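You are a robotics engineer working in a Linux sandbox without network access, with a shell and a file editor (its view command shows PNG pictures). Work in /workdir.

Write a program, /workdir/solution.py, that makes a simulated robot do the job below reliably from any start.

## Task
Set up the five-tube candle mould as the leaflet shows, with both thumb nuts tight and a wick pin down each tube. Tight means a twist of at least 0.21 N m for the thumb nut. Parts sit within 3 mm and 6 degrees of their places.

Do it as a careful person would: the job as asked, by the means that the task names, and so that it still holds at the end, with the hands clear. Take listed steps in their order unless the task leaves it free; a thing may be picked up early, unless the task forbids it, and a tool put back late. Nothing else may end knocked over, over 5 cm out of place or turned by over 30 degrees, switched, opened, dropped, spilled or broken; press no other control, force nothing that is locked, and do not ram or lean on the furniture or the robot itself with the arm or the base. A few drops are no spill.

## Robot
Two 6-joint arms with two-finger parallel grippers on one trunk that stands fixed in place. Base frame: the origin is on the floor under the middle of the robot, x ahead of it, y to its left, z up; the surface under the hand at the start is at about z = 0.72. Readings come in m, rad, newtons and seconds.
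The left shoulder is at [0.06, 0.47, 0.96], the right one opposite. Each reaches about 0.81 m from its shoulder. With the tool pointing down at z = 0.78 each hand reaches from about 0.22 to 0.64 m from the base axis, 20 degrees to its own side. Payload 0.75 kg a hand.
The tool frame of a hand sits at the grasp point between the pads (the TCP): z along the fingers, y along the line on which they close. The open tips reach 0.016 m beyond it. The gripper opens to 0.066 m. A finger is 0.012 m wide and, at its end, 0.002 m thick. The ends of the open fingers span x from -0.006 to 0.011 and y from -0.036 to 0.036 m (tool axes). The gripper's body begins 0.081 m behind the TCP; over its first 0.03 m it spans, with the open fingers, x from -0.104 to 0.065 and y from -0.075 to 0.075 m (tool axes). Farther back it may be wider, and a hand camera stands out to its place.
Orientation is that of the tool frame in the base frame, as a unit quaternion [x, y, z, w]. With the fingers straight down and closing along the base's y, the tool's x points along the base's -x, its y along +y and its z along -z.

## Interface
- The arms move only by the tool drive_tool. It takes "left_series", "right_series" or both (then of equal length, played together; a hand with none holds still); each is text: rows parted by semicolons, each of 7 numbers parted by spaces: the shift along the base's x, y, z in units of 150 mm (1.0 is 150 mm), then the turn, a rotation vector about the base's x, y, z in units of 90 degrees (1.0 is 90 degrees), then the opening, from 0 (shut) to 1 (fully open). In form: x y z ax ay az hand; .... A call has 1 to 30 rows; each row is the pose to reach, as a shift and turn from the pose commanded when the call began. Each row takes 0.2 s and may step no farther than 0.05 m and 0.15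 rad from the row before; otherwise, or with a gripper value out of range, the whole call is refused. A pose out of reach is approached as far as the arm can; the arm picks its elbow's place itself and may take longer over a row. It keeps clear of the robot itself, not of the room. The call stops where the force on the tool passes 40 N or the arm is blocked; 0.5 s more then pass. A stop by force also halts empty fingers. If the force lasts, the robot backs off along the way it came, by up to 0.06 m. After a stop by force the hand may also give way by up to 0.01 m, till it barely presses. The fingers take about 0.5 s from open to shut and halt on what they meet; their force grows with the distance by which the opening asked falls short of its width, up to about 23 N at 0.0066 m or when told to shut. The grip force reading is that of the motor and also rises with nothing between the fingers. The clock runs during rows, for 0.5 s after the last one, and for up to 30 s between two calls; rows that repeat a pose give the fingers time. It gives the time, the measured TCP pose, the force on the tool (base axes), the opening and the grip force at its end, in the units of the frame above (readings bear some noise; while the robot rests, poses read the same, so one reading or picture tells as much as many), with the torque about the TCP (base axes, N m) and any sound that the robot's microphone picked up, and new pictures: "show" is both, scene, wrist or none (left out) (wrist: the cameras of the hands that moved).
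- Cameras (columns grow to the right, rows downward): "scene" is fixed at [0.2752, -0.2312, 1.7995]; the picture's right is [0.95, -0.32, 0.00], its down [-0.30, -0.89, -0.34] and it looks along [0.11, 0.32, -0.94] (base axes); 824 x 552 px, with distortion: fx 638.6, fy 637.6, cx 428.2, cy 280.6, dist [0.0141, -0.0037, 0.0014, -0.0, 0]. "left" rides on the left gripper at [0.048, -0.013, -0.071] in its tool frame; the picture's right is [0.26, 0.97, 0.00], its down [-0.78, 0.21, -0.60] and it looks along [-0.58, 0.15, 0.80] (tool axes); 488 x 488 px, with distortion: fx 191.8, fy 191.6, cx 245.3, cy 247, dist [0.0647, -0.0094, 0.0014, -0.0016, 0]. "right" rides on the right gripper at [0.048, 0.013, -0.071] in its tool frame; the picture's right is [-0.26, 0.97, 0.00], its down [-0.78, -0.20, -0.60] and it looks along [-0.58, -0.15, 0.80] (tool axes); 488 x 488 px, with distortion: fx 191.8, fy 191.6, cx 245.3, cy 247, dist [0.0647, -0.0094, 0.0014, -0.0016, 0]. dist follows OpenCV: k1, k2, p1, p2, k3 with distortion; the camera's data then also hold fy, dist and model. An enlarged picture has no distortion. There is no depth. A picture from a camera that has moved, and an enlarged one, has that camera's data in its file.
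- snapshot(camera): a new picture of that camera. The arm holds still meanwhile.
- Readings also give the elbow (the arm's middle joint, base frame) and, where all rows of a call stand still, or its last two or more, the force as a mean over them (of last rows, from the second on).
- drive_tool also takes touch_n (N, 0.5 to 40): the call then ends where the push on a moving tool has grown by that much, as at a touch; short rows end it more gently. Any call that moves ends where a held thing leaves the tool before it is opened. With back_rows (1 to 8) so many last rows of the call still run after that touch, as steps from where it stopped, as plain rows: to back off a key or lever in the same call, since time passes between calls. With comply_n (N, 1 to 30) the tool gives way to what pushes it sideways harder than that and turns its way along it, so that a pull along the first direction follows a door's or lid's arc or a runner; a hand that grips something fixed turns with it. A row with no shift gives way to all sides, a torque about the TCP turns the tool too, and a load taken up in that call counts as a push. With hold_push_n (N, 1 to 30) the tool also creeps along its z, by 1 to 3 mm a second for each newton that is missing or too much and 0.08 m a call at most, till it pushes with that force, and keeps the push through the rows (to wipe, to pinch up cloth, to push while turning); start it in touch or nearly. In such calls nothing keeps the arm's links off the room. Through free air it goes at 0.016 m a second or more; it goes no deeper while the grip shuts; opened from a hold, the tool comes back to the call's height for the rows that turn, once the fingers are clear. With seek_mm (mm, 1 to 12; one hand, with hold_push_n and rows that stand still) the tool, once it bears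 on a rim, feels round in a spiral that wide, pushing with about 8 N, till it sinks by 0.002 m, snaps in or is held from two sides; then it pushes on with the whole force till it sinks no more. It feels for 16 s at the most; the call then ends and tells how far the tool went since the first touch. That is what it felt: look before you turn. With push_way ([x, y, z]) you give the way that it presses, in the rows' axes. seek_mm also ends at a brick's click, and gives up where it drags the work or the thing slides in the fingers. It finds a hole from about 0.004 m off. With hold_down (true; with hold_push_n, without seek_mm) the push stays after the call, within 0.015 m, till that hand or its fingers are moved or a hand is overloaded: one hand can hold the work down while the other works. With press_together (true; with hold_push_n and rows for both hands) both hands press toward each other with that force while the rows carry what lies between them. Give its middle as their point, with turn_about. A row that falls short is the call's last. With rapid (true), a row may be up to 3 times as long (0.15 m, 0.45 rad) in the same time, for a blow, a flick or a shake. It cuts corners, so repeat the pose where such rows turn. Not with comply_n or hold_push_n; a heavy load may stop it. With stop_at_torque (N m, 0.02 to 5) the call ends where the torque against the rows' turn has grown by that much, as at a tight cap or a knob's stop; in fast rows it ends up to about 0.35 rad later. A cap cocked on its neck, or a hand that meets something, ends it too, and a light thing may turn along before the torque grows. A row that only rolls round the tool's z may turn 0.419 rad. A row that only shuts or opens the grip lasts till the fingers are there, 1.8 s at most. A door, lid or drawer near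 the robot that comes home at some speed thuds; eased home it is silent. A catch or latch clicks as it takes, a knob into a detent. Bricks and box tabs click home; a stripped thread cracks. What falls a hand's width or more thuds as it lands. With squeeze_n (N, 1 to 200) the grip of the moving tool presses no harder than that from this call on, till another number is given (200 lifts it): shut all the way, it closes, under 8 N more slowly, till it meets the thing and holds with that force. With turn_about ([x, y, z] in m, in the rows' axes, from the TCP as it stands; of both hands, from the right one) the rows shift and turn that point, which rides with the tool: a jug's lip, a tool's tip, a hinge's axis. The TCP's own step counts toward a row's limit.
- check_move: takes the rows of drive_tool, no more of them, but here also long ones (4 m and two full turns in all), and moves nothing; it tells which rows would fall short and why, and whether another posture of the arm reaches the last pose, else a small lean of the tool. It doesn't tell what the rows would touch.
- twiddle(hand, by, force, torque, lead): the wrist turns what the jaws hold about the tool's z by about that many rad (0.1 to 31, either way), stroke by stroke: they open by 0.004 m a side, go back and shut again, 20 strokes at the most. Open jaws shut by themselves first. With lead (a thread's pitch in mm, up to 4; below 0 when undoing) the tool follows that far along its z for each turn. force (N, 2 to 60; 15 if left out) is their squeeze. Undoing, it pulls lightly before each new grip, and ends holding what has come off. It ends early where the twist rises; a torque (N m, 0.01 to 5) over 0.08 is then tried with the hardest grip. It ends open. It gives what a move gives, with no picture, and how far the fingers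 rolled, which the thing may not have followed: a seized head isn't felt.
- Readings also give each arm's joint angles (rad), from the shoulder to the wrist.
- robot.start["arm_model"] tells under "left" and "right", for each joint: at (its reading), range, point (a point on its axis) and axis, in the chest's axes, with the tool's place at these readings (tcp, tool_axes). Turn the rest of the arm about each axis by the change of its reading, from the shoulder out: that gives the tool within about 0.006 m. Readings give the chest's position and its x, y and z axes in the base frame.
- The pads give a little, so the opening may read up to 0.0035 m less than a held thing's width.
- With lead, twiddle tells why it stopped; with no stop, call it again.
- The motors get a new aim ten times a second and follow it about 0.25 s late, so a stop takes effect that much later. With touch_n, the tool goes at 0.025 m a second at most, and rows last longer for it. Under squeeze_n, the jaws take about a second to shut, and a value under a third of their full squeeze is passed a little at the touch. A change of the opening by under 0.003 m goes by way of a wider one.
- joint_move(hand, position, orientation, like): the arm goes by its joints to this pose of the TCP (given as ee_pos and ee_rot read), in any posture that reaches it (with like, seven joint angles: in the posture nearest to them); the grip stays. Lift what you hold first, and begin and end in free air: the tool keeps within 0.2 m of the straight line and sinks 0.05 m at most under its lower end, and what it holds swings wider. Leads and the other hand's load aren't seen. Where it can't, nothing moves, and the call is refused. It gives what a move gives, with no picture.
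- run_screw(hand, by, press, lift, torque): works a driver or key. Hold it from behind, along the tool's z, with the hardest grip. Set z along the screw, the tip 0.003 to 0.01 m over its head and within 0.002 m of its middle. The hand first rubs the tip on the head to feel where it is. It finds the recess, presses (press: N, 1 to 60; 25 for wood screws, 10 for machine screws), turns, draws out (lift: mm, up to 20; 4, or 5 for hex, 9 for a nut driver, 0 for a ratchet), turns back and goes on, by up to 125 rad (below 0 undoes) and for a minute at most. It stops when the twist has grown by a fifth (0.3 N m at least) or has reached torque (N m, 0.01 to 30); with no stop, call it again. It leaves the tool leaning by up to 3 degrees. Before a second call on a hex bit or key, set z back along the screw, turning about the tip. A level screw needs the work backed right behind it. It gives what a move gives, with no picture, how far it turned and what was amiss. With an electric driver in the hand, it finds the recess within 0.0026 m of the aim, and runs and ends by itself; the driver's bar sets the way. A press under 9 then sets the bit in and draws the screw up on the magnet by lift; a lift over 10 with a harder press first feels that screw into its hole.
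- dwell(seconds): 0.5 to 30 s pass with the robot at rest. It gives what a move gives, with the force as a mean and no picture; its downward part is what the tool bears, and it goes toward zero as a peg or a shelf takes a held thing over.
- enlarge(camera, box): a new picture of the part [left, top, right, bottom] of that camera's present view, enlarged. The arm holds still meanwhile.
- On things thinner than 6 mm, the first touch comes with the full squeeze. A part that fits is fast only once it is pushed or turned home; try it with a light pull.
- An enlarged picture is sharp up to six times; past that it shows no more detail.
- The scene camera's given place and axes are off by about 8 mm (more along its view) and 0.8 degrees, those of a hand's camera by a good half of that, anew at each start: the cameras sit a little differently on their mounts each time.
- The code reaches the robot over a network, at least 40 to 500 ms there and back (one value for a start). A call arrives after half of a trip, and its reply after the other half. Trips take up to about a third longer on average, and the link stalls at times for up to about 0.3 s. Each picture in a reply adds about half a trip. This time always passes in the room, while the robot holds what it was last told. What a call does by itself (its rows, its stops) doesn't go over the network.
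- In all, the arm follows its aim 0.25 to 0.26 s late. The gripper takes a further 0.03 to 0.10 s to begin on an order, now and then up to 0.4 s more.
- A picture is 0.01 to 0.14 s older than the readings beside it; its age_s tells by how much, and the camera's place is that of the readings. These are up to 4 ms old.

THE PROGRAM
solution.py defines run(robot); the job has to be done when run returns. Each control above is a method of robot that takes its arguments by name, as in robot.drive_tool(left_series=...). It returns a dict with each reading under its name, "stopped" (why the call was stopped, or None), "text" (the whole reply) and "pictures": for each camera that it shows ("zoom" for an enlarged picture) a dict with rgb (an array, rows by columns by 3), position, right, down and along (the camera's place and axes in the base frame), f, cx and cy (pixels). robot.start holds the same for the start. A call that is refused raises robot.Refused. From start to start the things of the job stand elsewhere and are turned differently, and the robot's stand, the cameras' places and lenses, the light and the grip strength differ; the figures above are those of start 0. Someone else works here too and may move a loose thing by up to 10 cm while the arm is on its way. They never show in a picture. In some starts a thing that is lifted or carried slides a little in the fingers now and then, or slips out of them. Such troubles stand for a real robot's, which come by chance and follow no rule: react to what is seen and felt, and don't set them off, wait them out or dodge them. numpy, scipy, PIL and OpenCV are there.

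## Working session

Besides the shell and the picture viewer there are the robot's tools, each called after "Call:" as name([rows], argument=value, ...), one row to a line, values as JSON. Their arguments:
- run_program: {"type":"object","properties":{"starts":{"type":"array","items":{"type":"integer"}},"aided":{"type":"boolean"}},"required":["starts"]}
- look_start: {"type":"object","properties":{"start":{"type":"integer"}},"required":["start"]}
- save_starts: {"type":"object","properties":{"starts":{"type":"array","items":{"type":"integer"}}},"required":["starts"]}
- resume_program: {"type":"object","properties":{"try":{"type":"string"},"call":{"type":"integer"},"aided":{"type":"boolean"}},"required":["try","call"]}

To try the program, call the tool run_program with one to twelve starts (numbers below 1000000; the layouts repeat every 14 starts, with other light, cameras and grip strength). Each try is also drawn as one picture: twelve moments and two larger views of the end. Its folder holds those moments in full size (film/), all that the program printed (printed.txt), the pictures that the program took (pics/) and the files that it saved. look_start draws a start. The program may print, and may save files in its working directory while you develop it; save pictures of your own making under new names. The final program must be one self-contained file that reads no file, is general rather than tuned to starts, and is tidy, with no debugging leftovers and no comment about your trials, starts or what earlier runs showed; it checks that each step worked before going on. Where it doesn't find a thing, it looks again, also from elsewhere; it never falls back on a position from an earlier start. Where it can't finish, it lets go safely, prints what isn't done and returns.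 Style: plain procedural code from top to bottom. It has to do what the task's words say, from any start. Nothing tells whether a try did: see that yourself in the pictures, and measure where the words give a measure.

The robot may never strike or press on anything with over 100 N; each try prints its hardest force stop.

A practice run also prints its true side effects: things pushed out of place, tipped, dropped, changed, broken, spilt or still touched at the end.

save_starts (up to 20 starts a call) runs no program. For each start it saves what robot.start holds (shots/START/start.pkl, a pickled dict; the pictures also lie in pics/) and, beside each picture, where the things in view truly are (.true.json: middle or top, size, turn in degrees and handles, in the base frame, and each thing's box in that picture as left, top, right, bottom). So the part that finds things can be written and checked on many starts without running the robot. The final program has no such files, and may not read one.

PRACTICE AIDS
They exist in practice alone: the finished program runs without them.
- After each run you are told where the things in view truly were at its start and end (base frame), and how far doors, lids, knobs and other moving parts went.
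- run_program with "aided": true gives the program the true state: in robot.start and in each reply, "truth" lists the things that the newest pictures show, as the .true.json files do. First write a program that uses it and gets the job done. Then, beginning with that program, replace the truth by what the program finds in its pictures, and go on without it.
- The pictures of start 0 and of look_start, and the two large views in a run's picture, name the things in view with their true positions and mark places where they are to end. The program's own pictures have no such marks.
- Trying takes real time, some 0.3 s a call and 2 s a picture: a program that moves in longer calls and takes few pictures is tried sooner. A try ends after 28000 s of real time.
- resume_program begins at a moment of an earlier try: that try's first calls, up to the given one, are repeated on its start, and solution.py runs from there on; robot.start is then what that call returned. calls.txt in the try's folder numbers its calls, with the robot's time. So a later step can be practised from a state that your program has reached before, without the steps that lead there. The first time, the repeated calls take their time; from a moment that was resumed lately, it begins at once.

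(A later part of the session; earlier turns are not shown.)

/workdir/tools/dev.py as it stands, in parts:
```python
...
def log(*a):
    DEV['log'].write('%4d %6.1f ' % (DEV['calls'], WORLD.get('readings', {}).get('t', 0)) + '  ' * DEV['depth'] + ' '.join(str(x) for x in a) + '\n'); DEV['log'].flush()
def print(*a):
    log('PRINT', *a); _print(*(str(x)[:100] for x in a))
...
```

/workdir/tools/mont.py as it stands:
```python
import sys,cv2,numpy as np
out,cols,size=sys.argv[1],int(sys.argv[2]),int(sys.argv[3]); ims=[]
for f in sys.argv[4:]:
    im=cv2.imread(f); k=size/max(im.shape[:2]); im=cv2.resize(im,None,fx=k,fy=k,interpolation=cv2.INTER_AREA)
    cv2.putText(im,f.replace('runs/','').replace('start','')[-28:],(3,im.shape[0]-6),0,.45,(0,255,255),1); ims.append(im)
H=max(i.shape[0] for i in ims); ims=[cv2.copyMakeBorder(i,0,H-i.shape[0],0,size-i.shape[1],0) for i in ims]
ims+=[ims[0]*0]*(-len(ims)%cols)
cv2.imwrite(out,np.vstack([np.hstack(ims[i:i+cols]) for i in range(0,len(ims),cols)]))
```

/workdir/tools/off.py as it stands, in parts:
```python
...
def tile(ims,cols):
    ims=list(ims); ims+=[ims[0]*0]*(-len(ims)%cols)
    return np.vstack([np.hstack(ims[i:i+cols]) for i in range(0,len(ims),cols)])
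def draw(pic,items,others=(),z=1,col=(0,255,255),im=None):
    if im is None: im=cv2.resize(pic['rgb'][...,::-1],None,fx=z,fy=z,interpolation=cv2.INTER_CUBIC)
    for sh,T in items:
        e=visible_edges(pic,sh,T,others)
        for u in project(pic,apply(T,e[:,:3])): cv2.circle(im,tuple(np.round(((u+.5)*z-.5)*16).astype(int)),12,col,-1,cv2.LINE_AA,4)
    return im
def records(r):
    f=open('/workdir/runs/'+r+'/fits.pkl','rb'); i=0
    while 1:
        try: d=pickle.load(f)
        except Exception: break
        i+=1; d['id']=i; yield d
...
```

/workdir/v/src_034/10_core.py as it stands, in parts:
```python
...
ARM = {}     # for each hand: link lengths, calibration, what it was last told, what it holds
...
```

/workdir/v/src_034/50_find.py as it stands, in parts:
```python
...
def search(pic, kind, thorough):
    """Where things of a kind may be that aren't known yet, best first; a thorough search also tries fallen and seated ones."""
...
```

```bash
cd /workdir; R=runs/034_start117; S=runs/034_start123; awk '$1>=515 && $1<=541' $R/log.txt | cut -c1-140 | sed 's/  */ /g'; echo; awk '$1>=466 && $1<=513' $S/log.txt | grep -v "fit f" | cut -c1-140 | sed 's/  */ /g';  python3 tools/mont.py /tmp/m.jpg 3 520 $R/f233.jpg $R/f248.jpg $R/f272.jpg $S/f192.jpg $S/f193.jpg $S/f197.jpg
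```

```text
 515 973.4 >find_mould {}
 515 973.4 STOCK gone new missing []
 515 973.4 SET ba0.66/458 se0.75/38 se0.68/38 se0.68/38 se0.60/38 se0.60/37 tu0.71/128 tu0.75/128 tu0.71/128 tu0.72/128 tu0.76/128
 515 973.4 STEP trough
 515 973.4 >take left trough@[583. 90. 719.] [582. 92. 743.1]/29
 515 973.4 >park right
 516 986.3 . dr l [582. 94.9 914.5] e [ 0.1 2.9 -2.4] [0.3 0.4 0.3] F [-17. 9. -2.] Mz 0.16 g 62.5 f 0 
 517 988.5 . dr l [579.1 90.5 794.7] e [ 0.2 -1.5 1.8] [-0.3 -0.4 -0.1] F [ 2. -1. 3.] Mz 0.03 g 62.5 f 0 
 518 988.5 fit f214 score 0.66 n 235 d [ 0.4 -0.5 1.4 -0.1 -0.2 0.1]
 519 990.7 . dr l [579.2 92.3 765.7] e [-0.3 -0.1 -0.6] [ 0.1 0. -0.2] F [-8. 4. 3.] Mz 0.0 g 62.5 f 0 
 520 990.7 fit f215 score 0.69 n 240 d [ 0.3 0.3 0.5 0. -0. 0. ]
 520 990.7 >line_up left [582.2 92.6 745. ]/29 ([ 3. 0. 10.]) 0 1.00 [-0.14 0. 0.99]
 521 992.9 . dr l [579.9 93.9 753.6] e [-0.9 1.3 -1.4] [0.1 0.4 0.1] F [-14. 7. 4.] Mz 0.02 g 62.5 f 0 
 522 993.8 . dr l [581.4 93.4 749.7] e [-0.1 0.8 -0.3] [0.2 0.1 0.1] F [-14. 8. 4.] Mz -0.04 g 62.5 f 0 
 523 994.8 . dr l [584.4 91.1 749.3] e [ 2.4 -1.7 3.1] [-0.5 -0.7 0.1] F [-5. 2. 4.] Mz 0.05 g 62.5 f 0 
 524 995.8 . dr l [581.5 92.9 745.6] e [-1. 0.6 -1.4] [ 0.2 0.2 -0.1] F [-11. 6. 3.] Mz 0.17 g 62.5 f 0 
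 525 997.7 . dr l [581.3 92.7 745.6] e [-1.2 0.3 -1.4] [ 0.3 0.3 -0.3] F [-5. 3. 4.] Mz -0.08 g 49.1 f 26 
 526 999.8 . dr l [581.1 94. 763.5] e [-1.2 1.4 -6.5] [0.4 0.5 0. ] F [14. -7. -8.] Mz -0.12 g 48.1 f 24 
 526 999.8 >sight_held left
 527 999.8 fit f216 score 0.68 n 235 d [ 0.2 -0.4 1.6 -2.1 0.1 -0.1]
 527 999.8 fit f217 score 0.46 n 237 d [-2.2 0.6 4.5 -0.1 0.9 -0. ]
 527 999.8 fit f218 score 0.30 n 237 d [-3.1 1.6 4.6 0.4 3.9 0.4]
 527 999.8 fit f219 score 0.67 n 235 d [ 0.4 -0.5 -3.1 -1.9 -0.1 -0.2]
 527 999.8 >set_in left 0
 528 1003.2 . dr l [582.1 93.9 915.6] e [ 1. -0.1 -1.9] [0.4 0.1 0.2] F [ 0. 0. -7.] Mz -0.08 g 48.1 f 24 
 529 1006.9 . dr l [335.2 -94.2 919.1] e [-0.7 -2.2 2.5] [-0.1 -0.6 -0.5] F [ 8. -16. -2.] Mz -0.08 g 48.1 f 24 
 529 1006.9 >sight_held left
 530 1006.9 fit f220 score 0.67 n 235 d [ 0.1 -0.2 0. -0.4 -0.1 -0. ]
 530 1006.9 fit f221 score 0.66 n 235 d [-0.2 -0.3 4.7 -0.9 0.1 -0.1]
 530 1006.9 fit f222 score 0.39 n 235 d [-3.3 0.8 5.4 0. 2.6 0.6]
 530 1006.9 fit f223 score 0.67 n 235 d [ 0.2 -0.1 -4.9 -0.3 -0.2 -0. ]
 530 1006.9 >sight_seat left 0 [335.8 -92. 845. ]/28
 531 1009.9 . dr l [395. -66.5 912.7] e [-0.5 2.5 0.3] [ 0.1 -0.1 0.5] F [-9. 13. -4.] Mz 0.11 g 48.1 f 24 
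 531 1009.9 >sight_mould left [337.7 -93.5 867.3]/0
 532 1009.9 fit f224 score 0.65 n 223 d [ 0.3 -0.3 0.1 0. 0. -1.1]
 533 1012.7 . dr l [336.4 -92.9 911.6] e [ 0.5 -0.9 -0.8] [ 0. -0.1 -0.1] F [ 8. -16. -3.] Mz -0.09 g 48.1 f 24 
 533 1012.7 >sight_held left
 534 1012.7 fit f225 score 0.69 n 235 d [-0.1 -0.1 -0.1 -0.4 0.1 -0. ]
 534 1012.7 fit f226 score 0.68 n 235 d [-0.3 -0.2 4.6 -0.8 0.3 -0.1]
 534 1012.7 fit f227 score 0.45 n 237 d [-2.5 0.5 7.1 -0.2 1.6 0.3]
 534 1012.7 fit f228 score 0.69 n 235 d [ 0. -0.1 -5. -0.3 0. -0. ]
 534 1012.7 >line_up left [336.2 -91.5 845.2]/28 [[-97.23 -1.13 77.42]
 535 1015.1 . dr l [336.4 -91.9 906.9] e [ 0.2 -0.4 3.7] [-0.2 0.1 0.1] F [ 1. -3. 1.] Mz 0.1 g 48.1 f 24 
 536 1017.2 . dr l [336.4 -91.9 893.4] e [-0. -0. -0.3] [-0. -0. -0.1] F [-0. -2. 1.] Mz 0.06 g 48.1 f 24 
 536 1017.2 >lower_on_posts left [336.2 -91.5 845.2]/28 45.50 0
 536 1017.2 >lower left [336.2 -91.5 845.2]/28 [[-97.23 -1.13 77.42]
 537 1018.8 . dr l [337. -91.7 890.5] e [0.6 0.2 1.2] [-0.1 -0. 0. ] F [ 0. -2. 2.] Mz 0.09 g 48.1 f 24 
 538 1020.3 . dr l [337.1 -92. 886.6] e [ 0.7 -0.5 0. ] [-0.1 -0.2 -0. ] F [ 0. -2. 4.] Mz -0.08 g 48.0 f 23 
 539 1022.1 . dr l [336.2 -92.2 883.2] e [-0.2 -0.6 0.6] [-0.2 -0.3 -0.1] F [ 1. -2. 3.] Mz 0.01 g 48.0 f 23 
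 539 1022.1 <lower 37.98
 539 1022.1 >straighten left 821.92 45.50
 539 1022.1 >sight_held left
 540 1022.1 fit f229 score 0.69 n 235 d [ 0.9 -0.2 0. -0.8 -3.8 1.1]
 540 1022.1 fit f230 score 0.68 n 235 d [ 0.6 -0.3 4.7 -1.1 -3.6 1. ]
 540 1022.1 fit f231 score 0.29 n 237 d [-2.8 -0.2 2.2 -0.5 1.1 0.8]
 540 1022.1 fit f232 score 0.69 n 235 d [ 1. -0.2 -4.9 -0.6 -3.9 1.1]
 541 1024.8 . dr l [334.8 -92.1 883.4] e [-1.2 -0.8 -6.8] [0.2 0.6 0.1] F [ 9. -19. -8.] Mz 0.15 g 47.7 f 23 
 541 1024.8 <straighten ([336. -91.2 845.1]/32 45.17)
 541 1024.8 <lower_on_posts 45.17

 466 688.5 . dr r [295.3 -39.7 910.7] e [2.3 0.2 0.2] [ 0.2 -0.2 0. ] F [ 7. 11. -3.] Mz 0.07 g 47.7 f 30 
 466 688.5 >sight_mould right [438.1 -43.7 867.1]/0
 468 691.5 . dr r [435.6 -41. 910.2] e [-2.2 -0.4 -0.3] [-0.2 0.1 -0.3] F [-11. -11. -3.] Mz -0.06 g 47.7 f 30 
 468 691.5 >sight_held right
 469 691.5 >line_up right [438.1 -40.5 842.7]/6 [[ 124.66 1.46 7.83]
 470 693.6 . dr r [439.2 -39.6 902.1] e [1.1 0.9 1.4] [0.5 0.1 0.2] F [-0. 1. 1.] Mz -0.09 g 47.7 f 30 
 471 695.2 . dr r [438.5 -40.7 892.8] e [ 0.1 -0.3 0.1] [-0. -0. 0.1] F [-2. -1. 1.] Mz 0.04 g 47.7 f 30 
 472 696.1 . dr r [438.5 -40.8 890.6] e [ 0.1 -0.2 -0.7] [-0.1 0.1 -0. ] F [2. 1. 0.] Mz 0.06 g 47.7 f 29 
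 472 696.1 >lower_on_posts right [438.1 -40.5 842.7]/6 45.50 0
 472 696.1 >lower right [438.1 -40.5 842.7]/6 [[ 124.66 1.46 7.83]
 473 697.5 . dr r [438.7 -41.1 887. ] e [ 0.1 -0.2 0.4] [ 0.1 -0.1 -0.2] F [3. 3. 2.] Mz 0.05 g 47.7 f 30 
 474 698.9 . dr r [438.8 -41. 885.2] e [ 0.5 -0.3 2.1] [-0. -0.1 -0.1] F [-0. 1. 3.] Mz -0.02 g 47.7 f 30 
 475 699.7 . dr r [439. -40.9 881. ] e [ 0.2 0.1 -0.7] [ 0. -0.1 -0. ] F [1. 2. 3.] Mz 0.04 g 47.8 f 30 
 475 699.7 <lower 38.23
 475 699.7 >straighten right 821.34 45.50
 475 699.7 >sight_held right
 477 702.1 . dr r [438.6 -42. 885.1] e [-0.4 -0.2 -3.8] [-0.1 -0. 0. ] F [13. 13. -4.] Mz -0.13 g 47.7 f 30 
 477 702.1 <straighten ([439. -41.8 842.8]/10 46.14)
 477 702.1 <lower_on_posts 46.14
 478 703.5 . dr r [438.2 -42.3 897.3] e [-0.4 -0.3 -1.2] [-0.3 0.6 0.2] F [ 2. 1. -7.] Mz 0.07 g 47.7 f 30 
 478 703.5 >sight_seat right 0 [437.9 -40.6 843. ]/6
 479 705.1 . dr r [490. -40.2 911.4] e [-1.4 0.4 1.1] [ 0.3 -0.2 0. ] F [-12. -10. -3.] Mz -0.01 g 47.7 f 30 
 479 705.1 >sight_mould right [438.5 -43.5 866.8]/0
 481 707.1 . dr r [439.9 -41.5 909.3] e [ 1.7 -0.3 -1. ] [-0.1 -0. 0.1] F [14. 13. -1.] Mz 0.06 g 47.7 f 30 
 481 707.1 >sight_held right
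 482 707.1 >line_up right [438.6 -41.9 843. ]/12 [[ 123.67 1.16 -4.44]
 483 709.2 . dr r [436.9 -40.9 902.1] e [-1.7 1. 1.1] [-0.4 -0.1 -0. ] F [10. 12. -2.] Mz -0.02 g 47.7 f 30 
 484 710.2 . dr r [439.2 -42.3 894.8] e [ 0.6 -0.4 -1.1] [ 0.3 -0.1 -0.1] F [1. 3. 1.] Mz 0.0 g 47.7 f 30 
 485 711.0 . dr r [438.3 -42.3 893.7] e [-0.4 -0.2 1.8] [0.2 0.2 0.1] F [1. 3. 0.] Mz -0.05 g 47.7 f 30 
 486 711.8 . dr r [438.7 -42. 892.6] e [0.4 0.2 1. ] [ 0. -0. -0.] F [-2. 0. 1.] Mz -0.05 g 47.7 f 29 
 486 711.8 >lower_on_posts right [438.6 -41.9 843. ]/12 45.50 1.50
 486 711.8 >lower right [438.6 -41.9 843. ]/12 [[ 123.67 1.16 -4.44]
 487 713.2 . dr r [438.9 -41.9 890.4] e [0.2 0.1 1.9] [ 0.2 -0.1 0. ] F [0. 2. 3.] Mz -0.07 g 47.7 f 30 
 488 714.6 . dr r [439.1 -41.8 887.5] e [0.1 0.2 1. ] [ 0. -0.1 -0. ] F [0. 1. 2.] Mz -0.08 g 47.7 f 30 
 489 715.4 . dr r [439.4 -41.4 885.3] e [0.3 0.4 0.3] [ 0.1 0. -0. ] F [-1. 1. 4.] Mz -0.12 g 47.7 f 30 
 489 715.4 <lower 42.34
 490 718.4 . dr r [438.8 -42.3 881.9] e [-0.6 -0.9 -3.5] [-0.2 -0. 0.1] F [-8. -6. -1.] Mz -0.12 g 47.7 f 30 
 490 718.4 >lower right [438.6 -41.9 843. ]/12 [[ 123.67 1.16 -4.44]
 491 719.2 . dr r [438.9 -42.3 881.9] e [0.1 0. 1.9] [-0. 0. -0.] F [-3. -1. 3.] Mz -0.16 g 47.7 f 30 
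 492 720.0 . dr r [439. -42. 881.] e [0.1 0.2 1. ] [ 0.1 0. -0. ] F [0. 0. 3.] Mz -0.11 g 47.7 f 30 
 492 720.0 <lower 37.97
 492 720.0 >straighten right 821.49 45.50
 492 720.0 >sight_held right
 494 722.2 . dr r [438.9 -42.8 884.8] e [-0.1 0.2 -4.2] [-0.3 0.1 0.2] F [11. 10. -3.] Mz 0.0 g 47.7 f 30 
 494 722.2 <straighten ([439. -43. 843.]/17 45.98)
 494 722.2 <lower_on_posts 45.98
 495 723.6 . dr r [439.5 -42.5 897.6] e [ 0.5 0.3 -0.7] [ 0.3 -0. -0.3] F [ 6. 7. -5.] Mz 0.04 g 47.7 f 31 
 495 723.6 >sight_seat right 0 [437.9 -40.6 843. ]/6
 496 725.4 . dr r [512.4 -42.3 910.9] e [-1.6 0. 0.4] [-0.3 0. 0.3] F [-14. -11. -3.] Mz 0.06 g 47.7 f 30 
 496 725.4 >sight_mould right [438.9 -43.8 867. ]/0
 498 727.8 . dr r [441.3 -45. 909. ] e [ 2.6 -2.2 -1.5] [ 0.1 -0. -0. ] F [13. 11. -3.] Mz 0.12 g 47.7 f 30 
 498 727.8 >sight_held right
 499 727.8 >line_up right [438.9 -43.5 843.5]/18 [[ 121.35 0.53 -16.91]
 500 729.9 . dr r [439. -43.7 902.3] e [ 0.1 -0.2 0.8] [-0.2 -0.1 -0.3] F [10. 10. -4.] Mz -0.04 g 47.7 f 31 
 501 731.5 . dr r [439.2 -43.4 895.6] e [0.3 0.1 3.3] [ 0.2 -0.1 -0.2] F [-0. 1. 1.] Mz 0.01 g 47.7 f 30 
 502 732.3 . dr r [439.2 -43.4 892.2] e [ 0.3 0.1 -0.3] [ 0.1 -0.1 -0.2] F [ 0. -0. 2.] Mz -0.05 g 47.7 f 30 
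 503 733.2 . dr r [437.8 -44.6 889.1] e [-1.1 -1.1 -3.1] [-0.4 0.4 0.2] F [-4. -3. 1.] Mz -0.08 g 47.7 f 30 
 504 734.0 . dr r [438.4 -43.6 889.3] e [-0.3 0. -0.1] [-0. -0. 0.1] F [-3. -3. 0.] Mz -0.01 g 47.7 f 30 
 504 734.0 >lower_on_posts right [438.9 -43.5 843.5]/18 45.50 2.50
 504 734.0 >lower right [438.9 -43.5 843.5]/18 [[ 121.35 0.53 -16.91]
 505 734.8 . dr r [439.1 -43. 888.9] e [0.4 0.6 3.4] [ 0.1 -0.1 0.2] F [-1. 1. 1.] Mz -0.02 g 47.7 f 29 
 506 735.6 . dr r [439.6 -42.4 888.4] e [0.5 0.5 2.1] [ 0.1 -0.1 0. ] F [-1. 1. 4.] Mz -0.06 g 47.7 f 30 
 507 738.6 . dr r [439.6 -42.2 888.1] e [-0.1 0.2 -0.3] [ 0.4 0.2 -0. ] F [ 0. -0. 5.] Mz 0.27 g 47.7 f 30 
 508 741.6 . dr r [439.4 -42.3 888. ] e [-0.2 -0.1 -0.1] [-0. 0.1 -0.1] F [2. 1. 8.] Mz 0.0 g 47.7 f 30 
 509 744.6 . dr r [439. -42.7 887.7] e [-0.4 -0.4 -0.3] [-0.2 -0. -0. ] F [-8. -6. 2.] Mz -0.05 g 47.7 f 30 
 510 747.6 . dr r [438. -43.4 883.6] e [-1. -0.8 -4.1] [-0.3 0.1 -0.1] F [-5. -4. 0.] Mz 0.01 g 47.7 f 30 
 510 747.6 <lower 40.13
 511 750.6 . dr r [438. -43. 881.7] e [ 0. 0.4 -2. ] [ 0.1 0.2 -0.1] F [0. 1. 1.] Mz -0.13 g 47.7 f 30 
 511 750.6 >lower right [438.9 -43.5 843.5]/18 [[ 121.35 0.53 -16.91]
 511 750.6 <lower 38.16
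 511 750.6 >straighten right 821.95 45.50
 511 750.6 >sight_held right
 513 752.7 . dr r [438.6 -42.2 889.3] e [0.6 1.5 1.9] [ 0.2 -0.4 0.6] F [10. 10. -3.] Mz -0.05 g 47.7 f 30 
 513 752.7 <straighten ([437.9 -43.7 843.4]/21 43.96)
 513 752.7 <lower_on_posts 43.96
```

View /tmp/m.jpg

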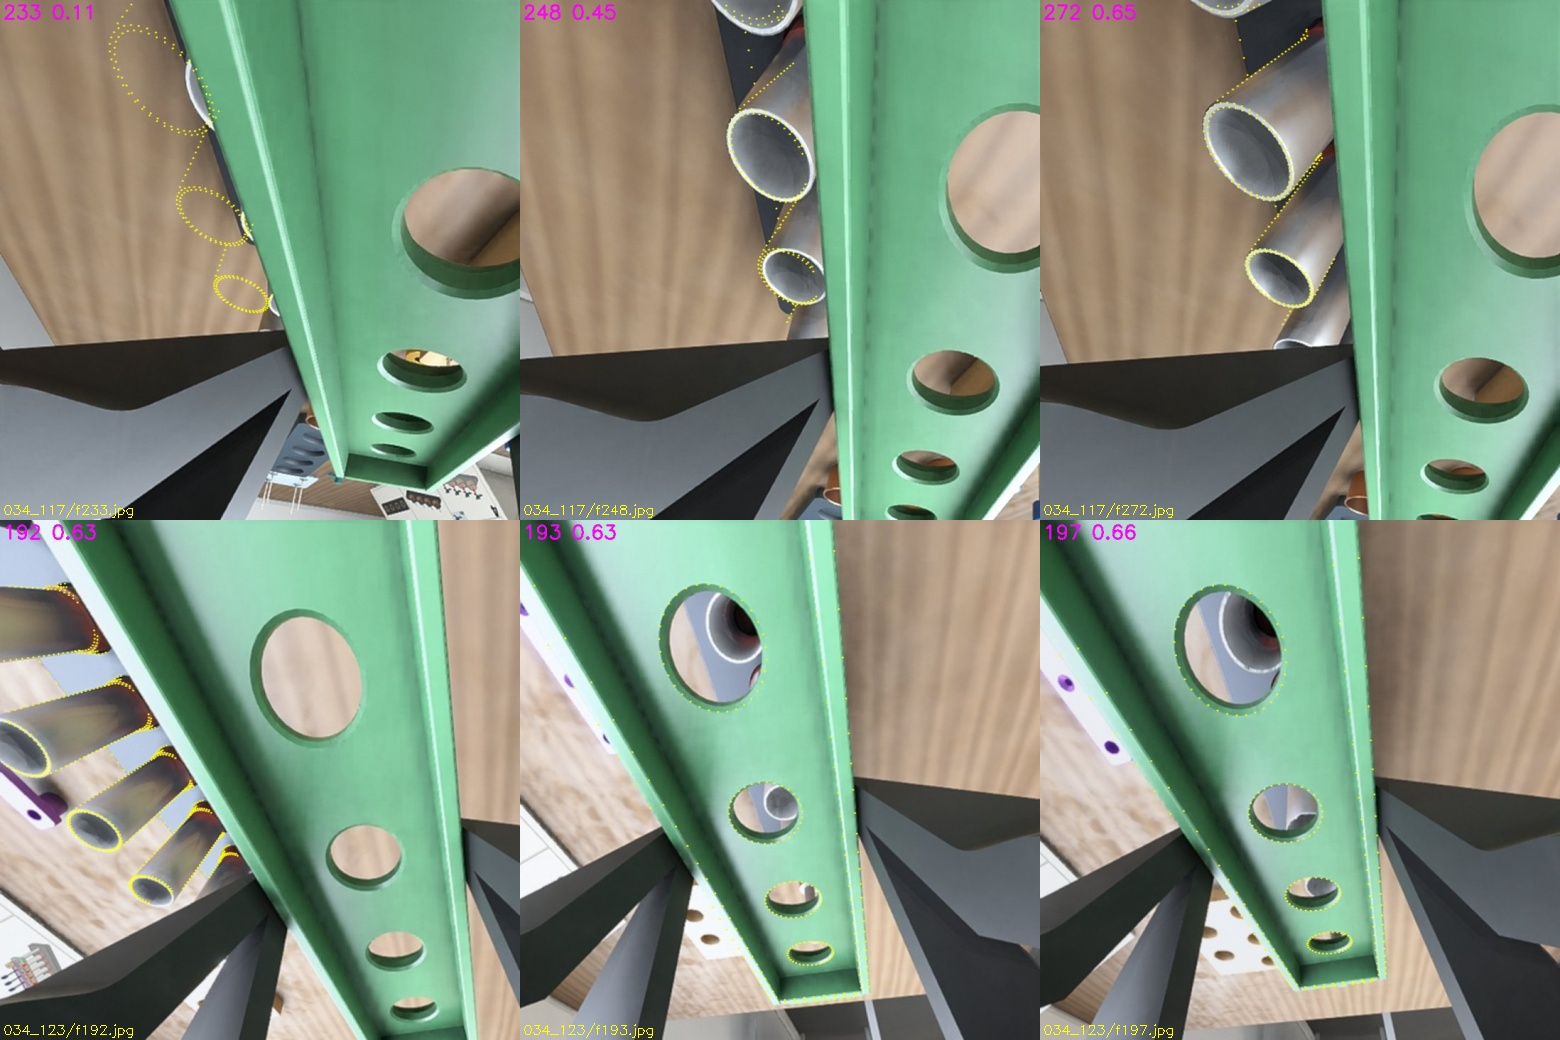

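```bash
cd /workdir; R=runs/034_start117; awk '$1>=582 && $1<=607' $R/log.txt | grep -v "fit f" | cut -c1-140 | sed 's/  */ /g'; grep CAL $R/log.txt; cat > /tmp/t.py <<'E'
exec(open('/workdir/tools/off.py').read())
st=pickle.load(open('/workdir/runs/034_start117/state0515.pkl','rb')); ARM.update(st['ARM']); print(ARM['left']['crook'])
ims=[]
for d in records('034_start117'):
    if d['id'] in (224,233,248,257,272):
        print(d['id'],d['pic']['read'],d['pic']['tool'][:3,3])
        ims.append(draw(d['pic'],[(d['form'],st['THINGS'][0]['pose'])],d['others']))
    if d['id']>272: break
cv2.imwrite('/tmp/m.jpg',tile(ims,3))
E
python3 /tmp/t.py
```

```text
 582 1098.2 >set_in left 0
 583 1101.8 . dr l [427.7 106.4 914.2] e [-1.1 1.1 -2. ] [0.4 0. 0. ] F [ 0. 1. -8.] Mz -0.04 g 47.6 f 26 
 584 1104.8 . dr l [338.2 -93.8 916.3] e [ 0.5 -0.8 0.2] [-0.1 -0.3 -0.6] F [-8. 17. -4.] Mz -0.07 g 47.6 f 26 
 584 1104.8 >sight_held left
 585 1104.8 >sight_seat left 0 [337.7 -93. 844.6]/21
 586 1107.7 . dr l [406.3 -67.8 912.3] e [-0.5 -0. 0.2] [0.1 0. 0.4] F [-12. 17. -5.] Mz 0.12 g 47.6 f 26 
 586 1107.7 >sight_mould left [337.9 -93.1 867.4]/0
 588 1110.4 . dr l [337.7 -94.8 912.2] e [-0. -1.7 0.2] [ 0. 0. -0.1] F [ 10. -19. -1.] Mz -0.11 g 47.6 f 26 
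 588 1110.4 >sight_held left
 589 1110.4 >line_up left [346.3 -88.3 844. ]/21 [[-104.4 -0.36 63.52]
 590 1112.9 . dr l [346.8 -87.7 901.7] e [ 0.6 0.6 -0.3] [ 0. -0. -0.] F [ 10. -19. -2.] Mz -0.05 g 47.6 f 26 
 591 1114.6 . dr l [346. -86.4 893. ] e [-0.4 1.8 0.2] [-0.1 0.2 0.2] F [ 1. -2. 0.] Mz 0.07 g 47.6 f 26 
 592 1115.7 . dr l [346.8 -86.5 892.8] e [ 0.5 1.3 -0.8] [ 0.4 -0.1 0.1] F [-3. 7. -0.] Mz -0.02 g 47.6 f 26 
 593 1116.7 . dr l [347.2 -87.3 893. ] e [ 0.8 0.5 -0.2] [ 0.2 -0.2 0.1] F [-3. 7. -1.] Mz 0.02 g 47.6 f 26 
 594 1117.8 . dr l [344.7 -89. 892.9] e [-1.7 -1.1 -0.2] [-0.3 0.5 -0.1] F [-2. 2. 0.] Mz 0.09 g 47.6 f 26 
 595 1118.9 . dr l [346.2 -89.1 892.9] e [ 0.2 -0.9 0.9] [-0.2 -0.1 -0.1] F [-1. 5. -1.] Mz -0.15 g 47.6 f 26 
 596 1120.0 . dr l [346.9 -87.4 891.6] e [ 0.6 0.8 -1. ] [ 0.2 -0. 0.1] F [-1. 3. -0.] Mz -0.14 g 47.6 f 26 
 596 1120.0 >lower_on_posts left [346.3 -88.3 844. ]/21 45.50 0
 596 1120.0 >lower left [346.3 -88.3 844. ]/21 [[-104.4 -0.36 63.52]
 597 1121.6 . dr l [347.7 -89.3 890.3] e [ 1.3 -1.3 2.7] [-0.4 -0.4 0.1] F [ 2. -5. 4.] Mz 0.01 g 47.7 f 27 
 598 1122.6 . dr l [348.5 -90.4 890.4] e [ 0.7 -1.1 3.3] [-0.4 -0.1 0. ] F [ 4. -9. 7.] Mz -0.02 g 47.7 f 26 
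 599 1125.8 . dr l [348. -90.5 890.3] e [-0.4 -0. -0.1] [-0.1 0.3 -0.1] F [ 4. -6. 6.] Mz 0.11 g 47.6 f 26 
 600 1129.1 . dr l [347.7 -90.2 890.2] e [-0.3 0.3 -0. ] [ 0.1 -0. 0.1] F [-4. 8. 1.] Mz -0.02 g 47.6 f 26 
 601 1132.3 . dr l [347.8 -90.2 890.2] e [ 0.1 0. -0. ] [ 0. -0.1 -0.5] F [-3. 8. 1.] Mz -0.3 g 47.7 f 26 
 602 1135.5 . dr l [348.2 -89.6 890.3] e [0.4 0.6 0.1] [ 0.1 -0. 0. ] F [-6. 12. 1.] Mz -0.11 g 47.6 f 26 
 603 1138.7 . dr l [350.1 -89.2 890.1] e [ 1.9 0.4 -0.2] [-0.2 0.3 0.9] F [-2. 3. 3.] Mz 0.18 g 47.6 f 26 
 603 1138.7 <lower 46.11
 603 1138.7 >straighten left 821.39 45.50
 603 1138.7 >sight_held left
 604 1138.7 <straighten ([349.8 -89.3 843.9]/22 46.39)
 604 1138.7 <lower_on_posts 46.39
 605 1141.3 . dr l [350. -87. 896.8] e [-0.1 2.2 -6.4] [ 1.1 -0. -0.2] F [-0. 0. -6.] Mz -0.1 g 47.6 f 26 
 605 1141.3 >sight_seat left 0 [337.7 -93. 844.6]/21
 606 1143.3 . dr l [410.7 -63.3 912.3] e [-4.1 -1.6 0.9] [-0.3 0.3 -0.3] F [-11. 16. -3.] Mz 0.09 g 47.6 f 26 
 606 1143.3 >sight_mould left [346.5 -88.3 866.9]/0
 607 1143.3 PRINT Setback: the mould is not where it was
 607 1143.3 >survey
 607 1143.3 >park left
1375 2531.5 CAL left [-0.32 -0.2   0.12 -0.01  0.17 -0.27] [ 4.63  2.26  6.73 -0.08  0.24  0.17]
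1375 2531.5 CAL right [-1.51 -0.42  0.52  4.69 -1.21 -0.01] [-0.35  6.58 -4.84 -0.22  0.03  0.15]
0.19596451489417693
224 [ 1.02  0.73  1.03 -0.01  0.89 -0.2 ] [395.51 -66.63 912.47]
233 [ 0.98  0.71  1.08  0.09  0.8  -0.3 ] [405.25 -65.69 916.11]
248 [ 0.98  0.9   0.68  0.07  1.21 -0.25] [406.8  -67.95 911.93]
257 [ 0.97  0.86  0.77  0.09  1.14 -0.26] [411.18 -63.16 911.88]
272 [ 0.98  0.87  0.74  0.07  1.17 -0.24] [407.01 -65.12 909.71]
```

View /tmp/m.jpg

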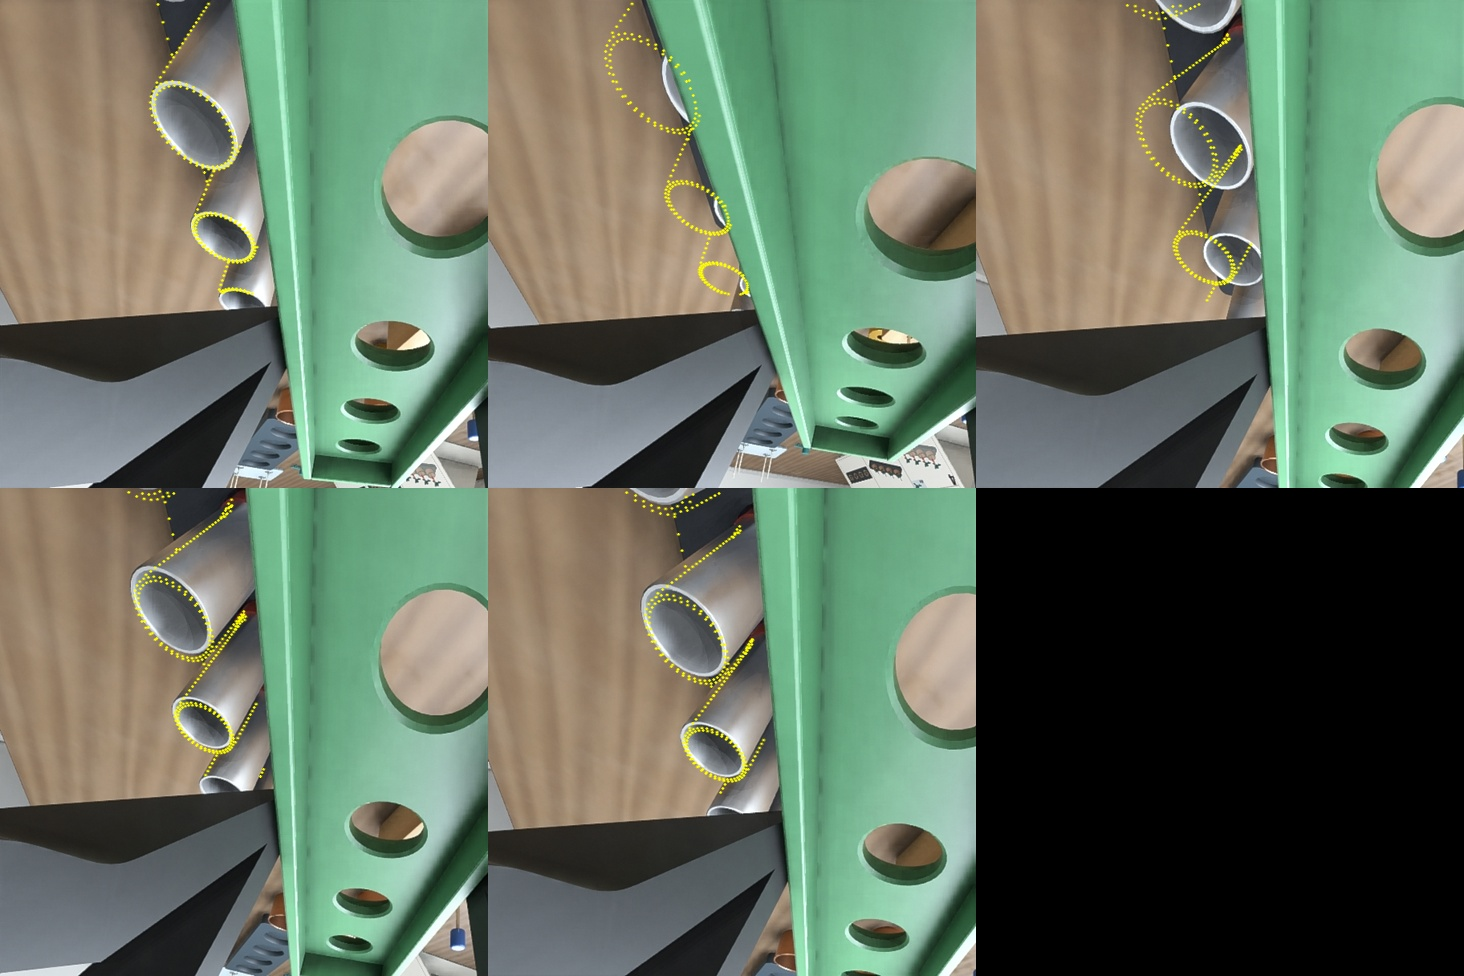

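```bash
cd /workdir; cat > /tmp/a.py <<'E'
import glob,re,numpy as np,collections
tot=collections.Counter()
for run in sorted(glob.glob('/workdir/runs/0[23][1348]_start*')):
    try: L=open(run+'/log.txt').read().split('\n')
    except: continue
    kind=None;k=0
    for i,l in enumerate(L):
        if '>take ' in l: kind=l.split('>take ')[1].split()[1].split('@')[0]; k=0
        if '>sight_seat' in l: seat=l.split('>sight_seat')[1]; k+=1; on=True
        if '>sight_mould' in l and kind and 'on' in dir() and on:
            on=False; tot[kind]+=1
            m=re.search(r'fit (f\d+) score (\S+) n (\d+) d \[(.*?)\]',L[i+1])
            if not m: print(run[14:],kind,k,'nofit',seat); continue
            d=np.array(m[4].split(),float)
            if (abs(d[1])>3.5 or float(m[2])<0.42) and kind in('trough','bar'): print(run[14:],kind,k,m[1],m[2],m[3],d,re.sub(' +',' ',seat))
print(tot)
E
python3 /tmp/a.py; cat > /tmp/t.py <<'E'
exec(open('/workdir/tools/off.py').read())
st=pickle.load(open('/workdir/runs/034_start117/state0515.pkl','rb')); ARM.update(st['ARM'])
ims=[]
for d in records('034_start117'):
    if d['id']==224: form=d['form']; B=d['result']['pose']
    if d['id'] in (244,248,249,229,233,253):
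        im=draw(dict(d['pic'],screens=[]),[(form,B)],(),1.2); cv2.putText(im,str(d['id']),(5,25),0,1,(255,0,255),2); ims.append(im)
    if d['id']>272: break
cv2.imwrite('/tmp/m.jpg',tile(ims,3))
E
python3 /tmp/t.py
```

```text
033_start37 trough 1 f032 0.41 158 [ 0.3 -0.8 -0.   0.   0.  -0.2]  right 0 [352.2 -66.4 842. ]/14
034_start117 trough 2 f233 0.11 267 [ 1.   3.   0.1 -0.   0.  -0. ]  left 0 [335.8 -92. 845. ]/28
034_start117 trough 1 f248 0.45 198 [ 1.6 -9.5 -0.5  0.1 -0.   1. ]  left 0 [337.7 -93. 844.6]/21
034_start117 trough 2 f257 0.22 244 [ 0.9  6.   0.5 -0.1 -0.   0.2]  left 0 [337.7 -93. 844.6]/21
034_start118 trough 1 nofit  left 0 [456.2  75.7 846.7]/36
Counter({'tube': 304, 'pin': 286, 'seal': 247, 'nut': 110, 'trough': 74, 'bar': 58})
```

View /tmp/m.jpg

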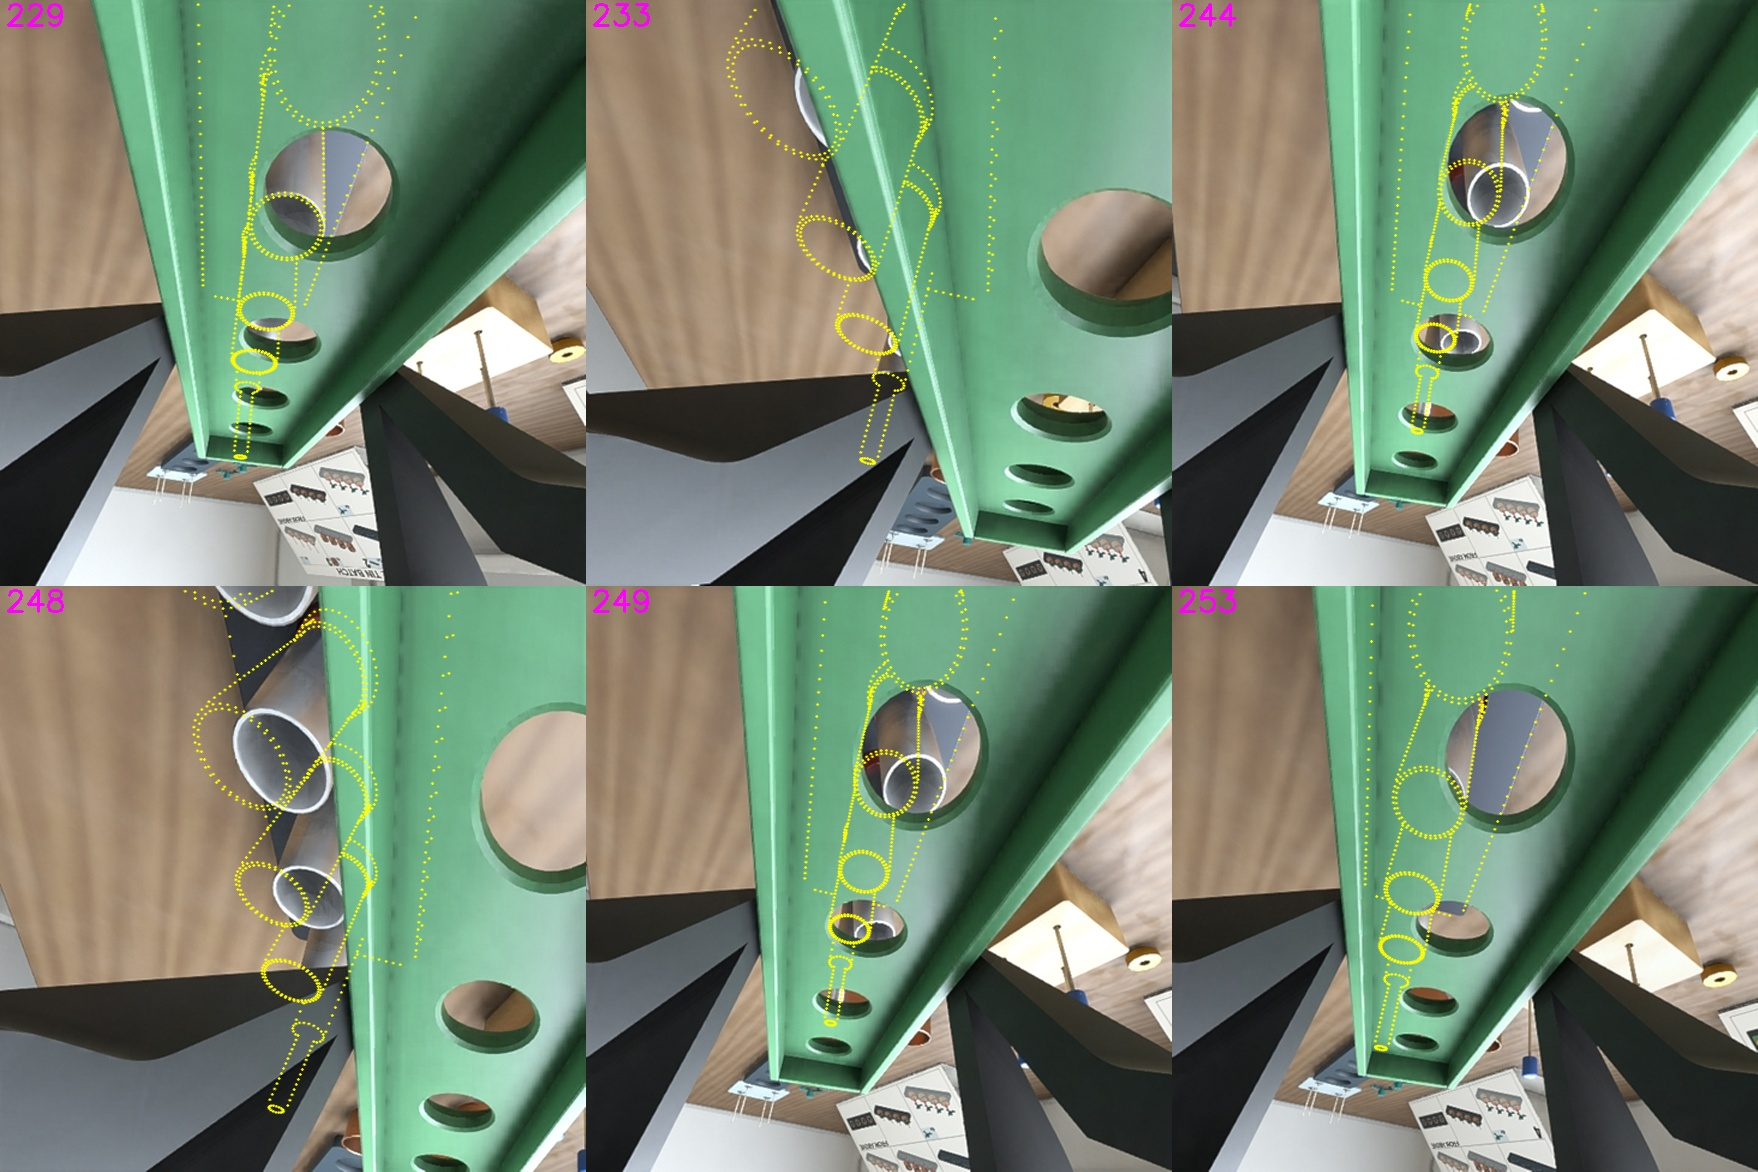

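```bash
cd /workdir; cat exp/e5.py | head -40; grep -n "truth" exp/e9.py exp/e10.py | head; grep TRUE runs/034_start116/log.txt | wc -l;  grep TRUE runs/034_start116/log.txt | tail -4; grep -E "THING (nut|bar|trough|base)" runs/034_start116/log.txt
```

```text
def main(robot):
    restore(robot,'011_start9',63); hand='left'
    d=load_fit('011_start9',26); thing=min(loose('seal'),key=lambda t:norm(t['pose'][:2,3]-[469,161]))
    thing['in_hand']=inv(d['pic']['tool'])@d['result']['pose']; ARM[hand].update(held=thing,gap=0,parked=False)
    def show(tag):
        sight_held(hand)
        try: sight_mould(hand,shift(z=6)@slot_pose('seal',0))
        except Trouble: pass
        r=call('snapshot',camera='scene')
        log('REL',tag,v6(inv(slot_pose('seal',0))@thing['pose'])[:3],'lean',lean_of(thing['pose'])/DEG,[t['centre'] for t in r['truth'] if norm(np.array(t['centre'][:2])-[.355,-.069])<.02])
    show('blocked')
    cv2.imwrite('sc.png',look_at('scene',points_of('base',base_pose()),10)['rgb'][...,::-1])
    T0=tool_pose(hand)
    r=call('drive_tool',left_series='0 0 0 0 0 0 0; 0 0 0 0 0 0 0; 0 0 0 0 0 0 0',hold_push_n=6,seek_mm=4,push_way=[0,0,-1]); log('TEXT',r['text'][:500].replace('\n',' '))
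    show('seek')
exp/e9.py:4:    for u in r.get('truth') or ():
exp/e10.py:24:    for u in r.get('truth') or ():
16
1571 3187.8 TRUE wick pin [0.331, 0.173, 0.81] -121.0 0
1571 3187.8 TRUE tip seal [0.351, 0.139, 0.745] 25.0 0
1571 3187.8 TRUE mould tube [0.351, 0.139, 0.788] 161.0 0
1571 3187.8 TRUE wick pin [0.351, 0.139, 0.81] -57.0 0
1570 3187.8 THING base 0 [370.5 106.6 719.7   0.    0.  119.7] [0. 0. 0. 0. 0. 0.]
1570 3187.8 THING trough 0 [370.5 106.6 822.3   0.    0.  119.7] [  0.    0.  102.6   0.    0.    0. ]
1570 3187.8 THING nut 120 [311.1 210.9 854.3   0.    0.  123.2] [120.    0.  134.6   0.    0.    3.5]
1570 3187.8 THING bar 0 [370.5 106.6 832.3   0.    0.  119.7] [  0.    0.  112.6   0.    0.    0. ]
1570 3187.8 THING nut -120 [429.9   2.4 854.3   0.    0.  108.2] [-120.     0.   134.6    0.     0.   -11.5]
```

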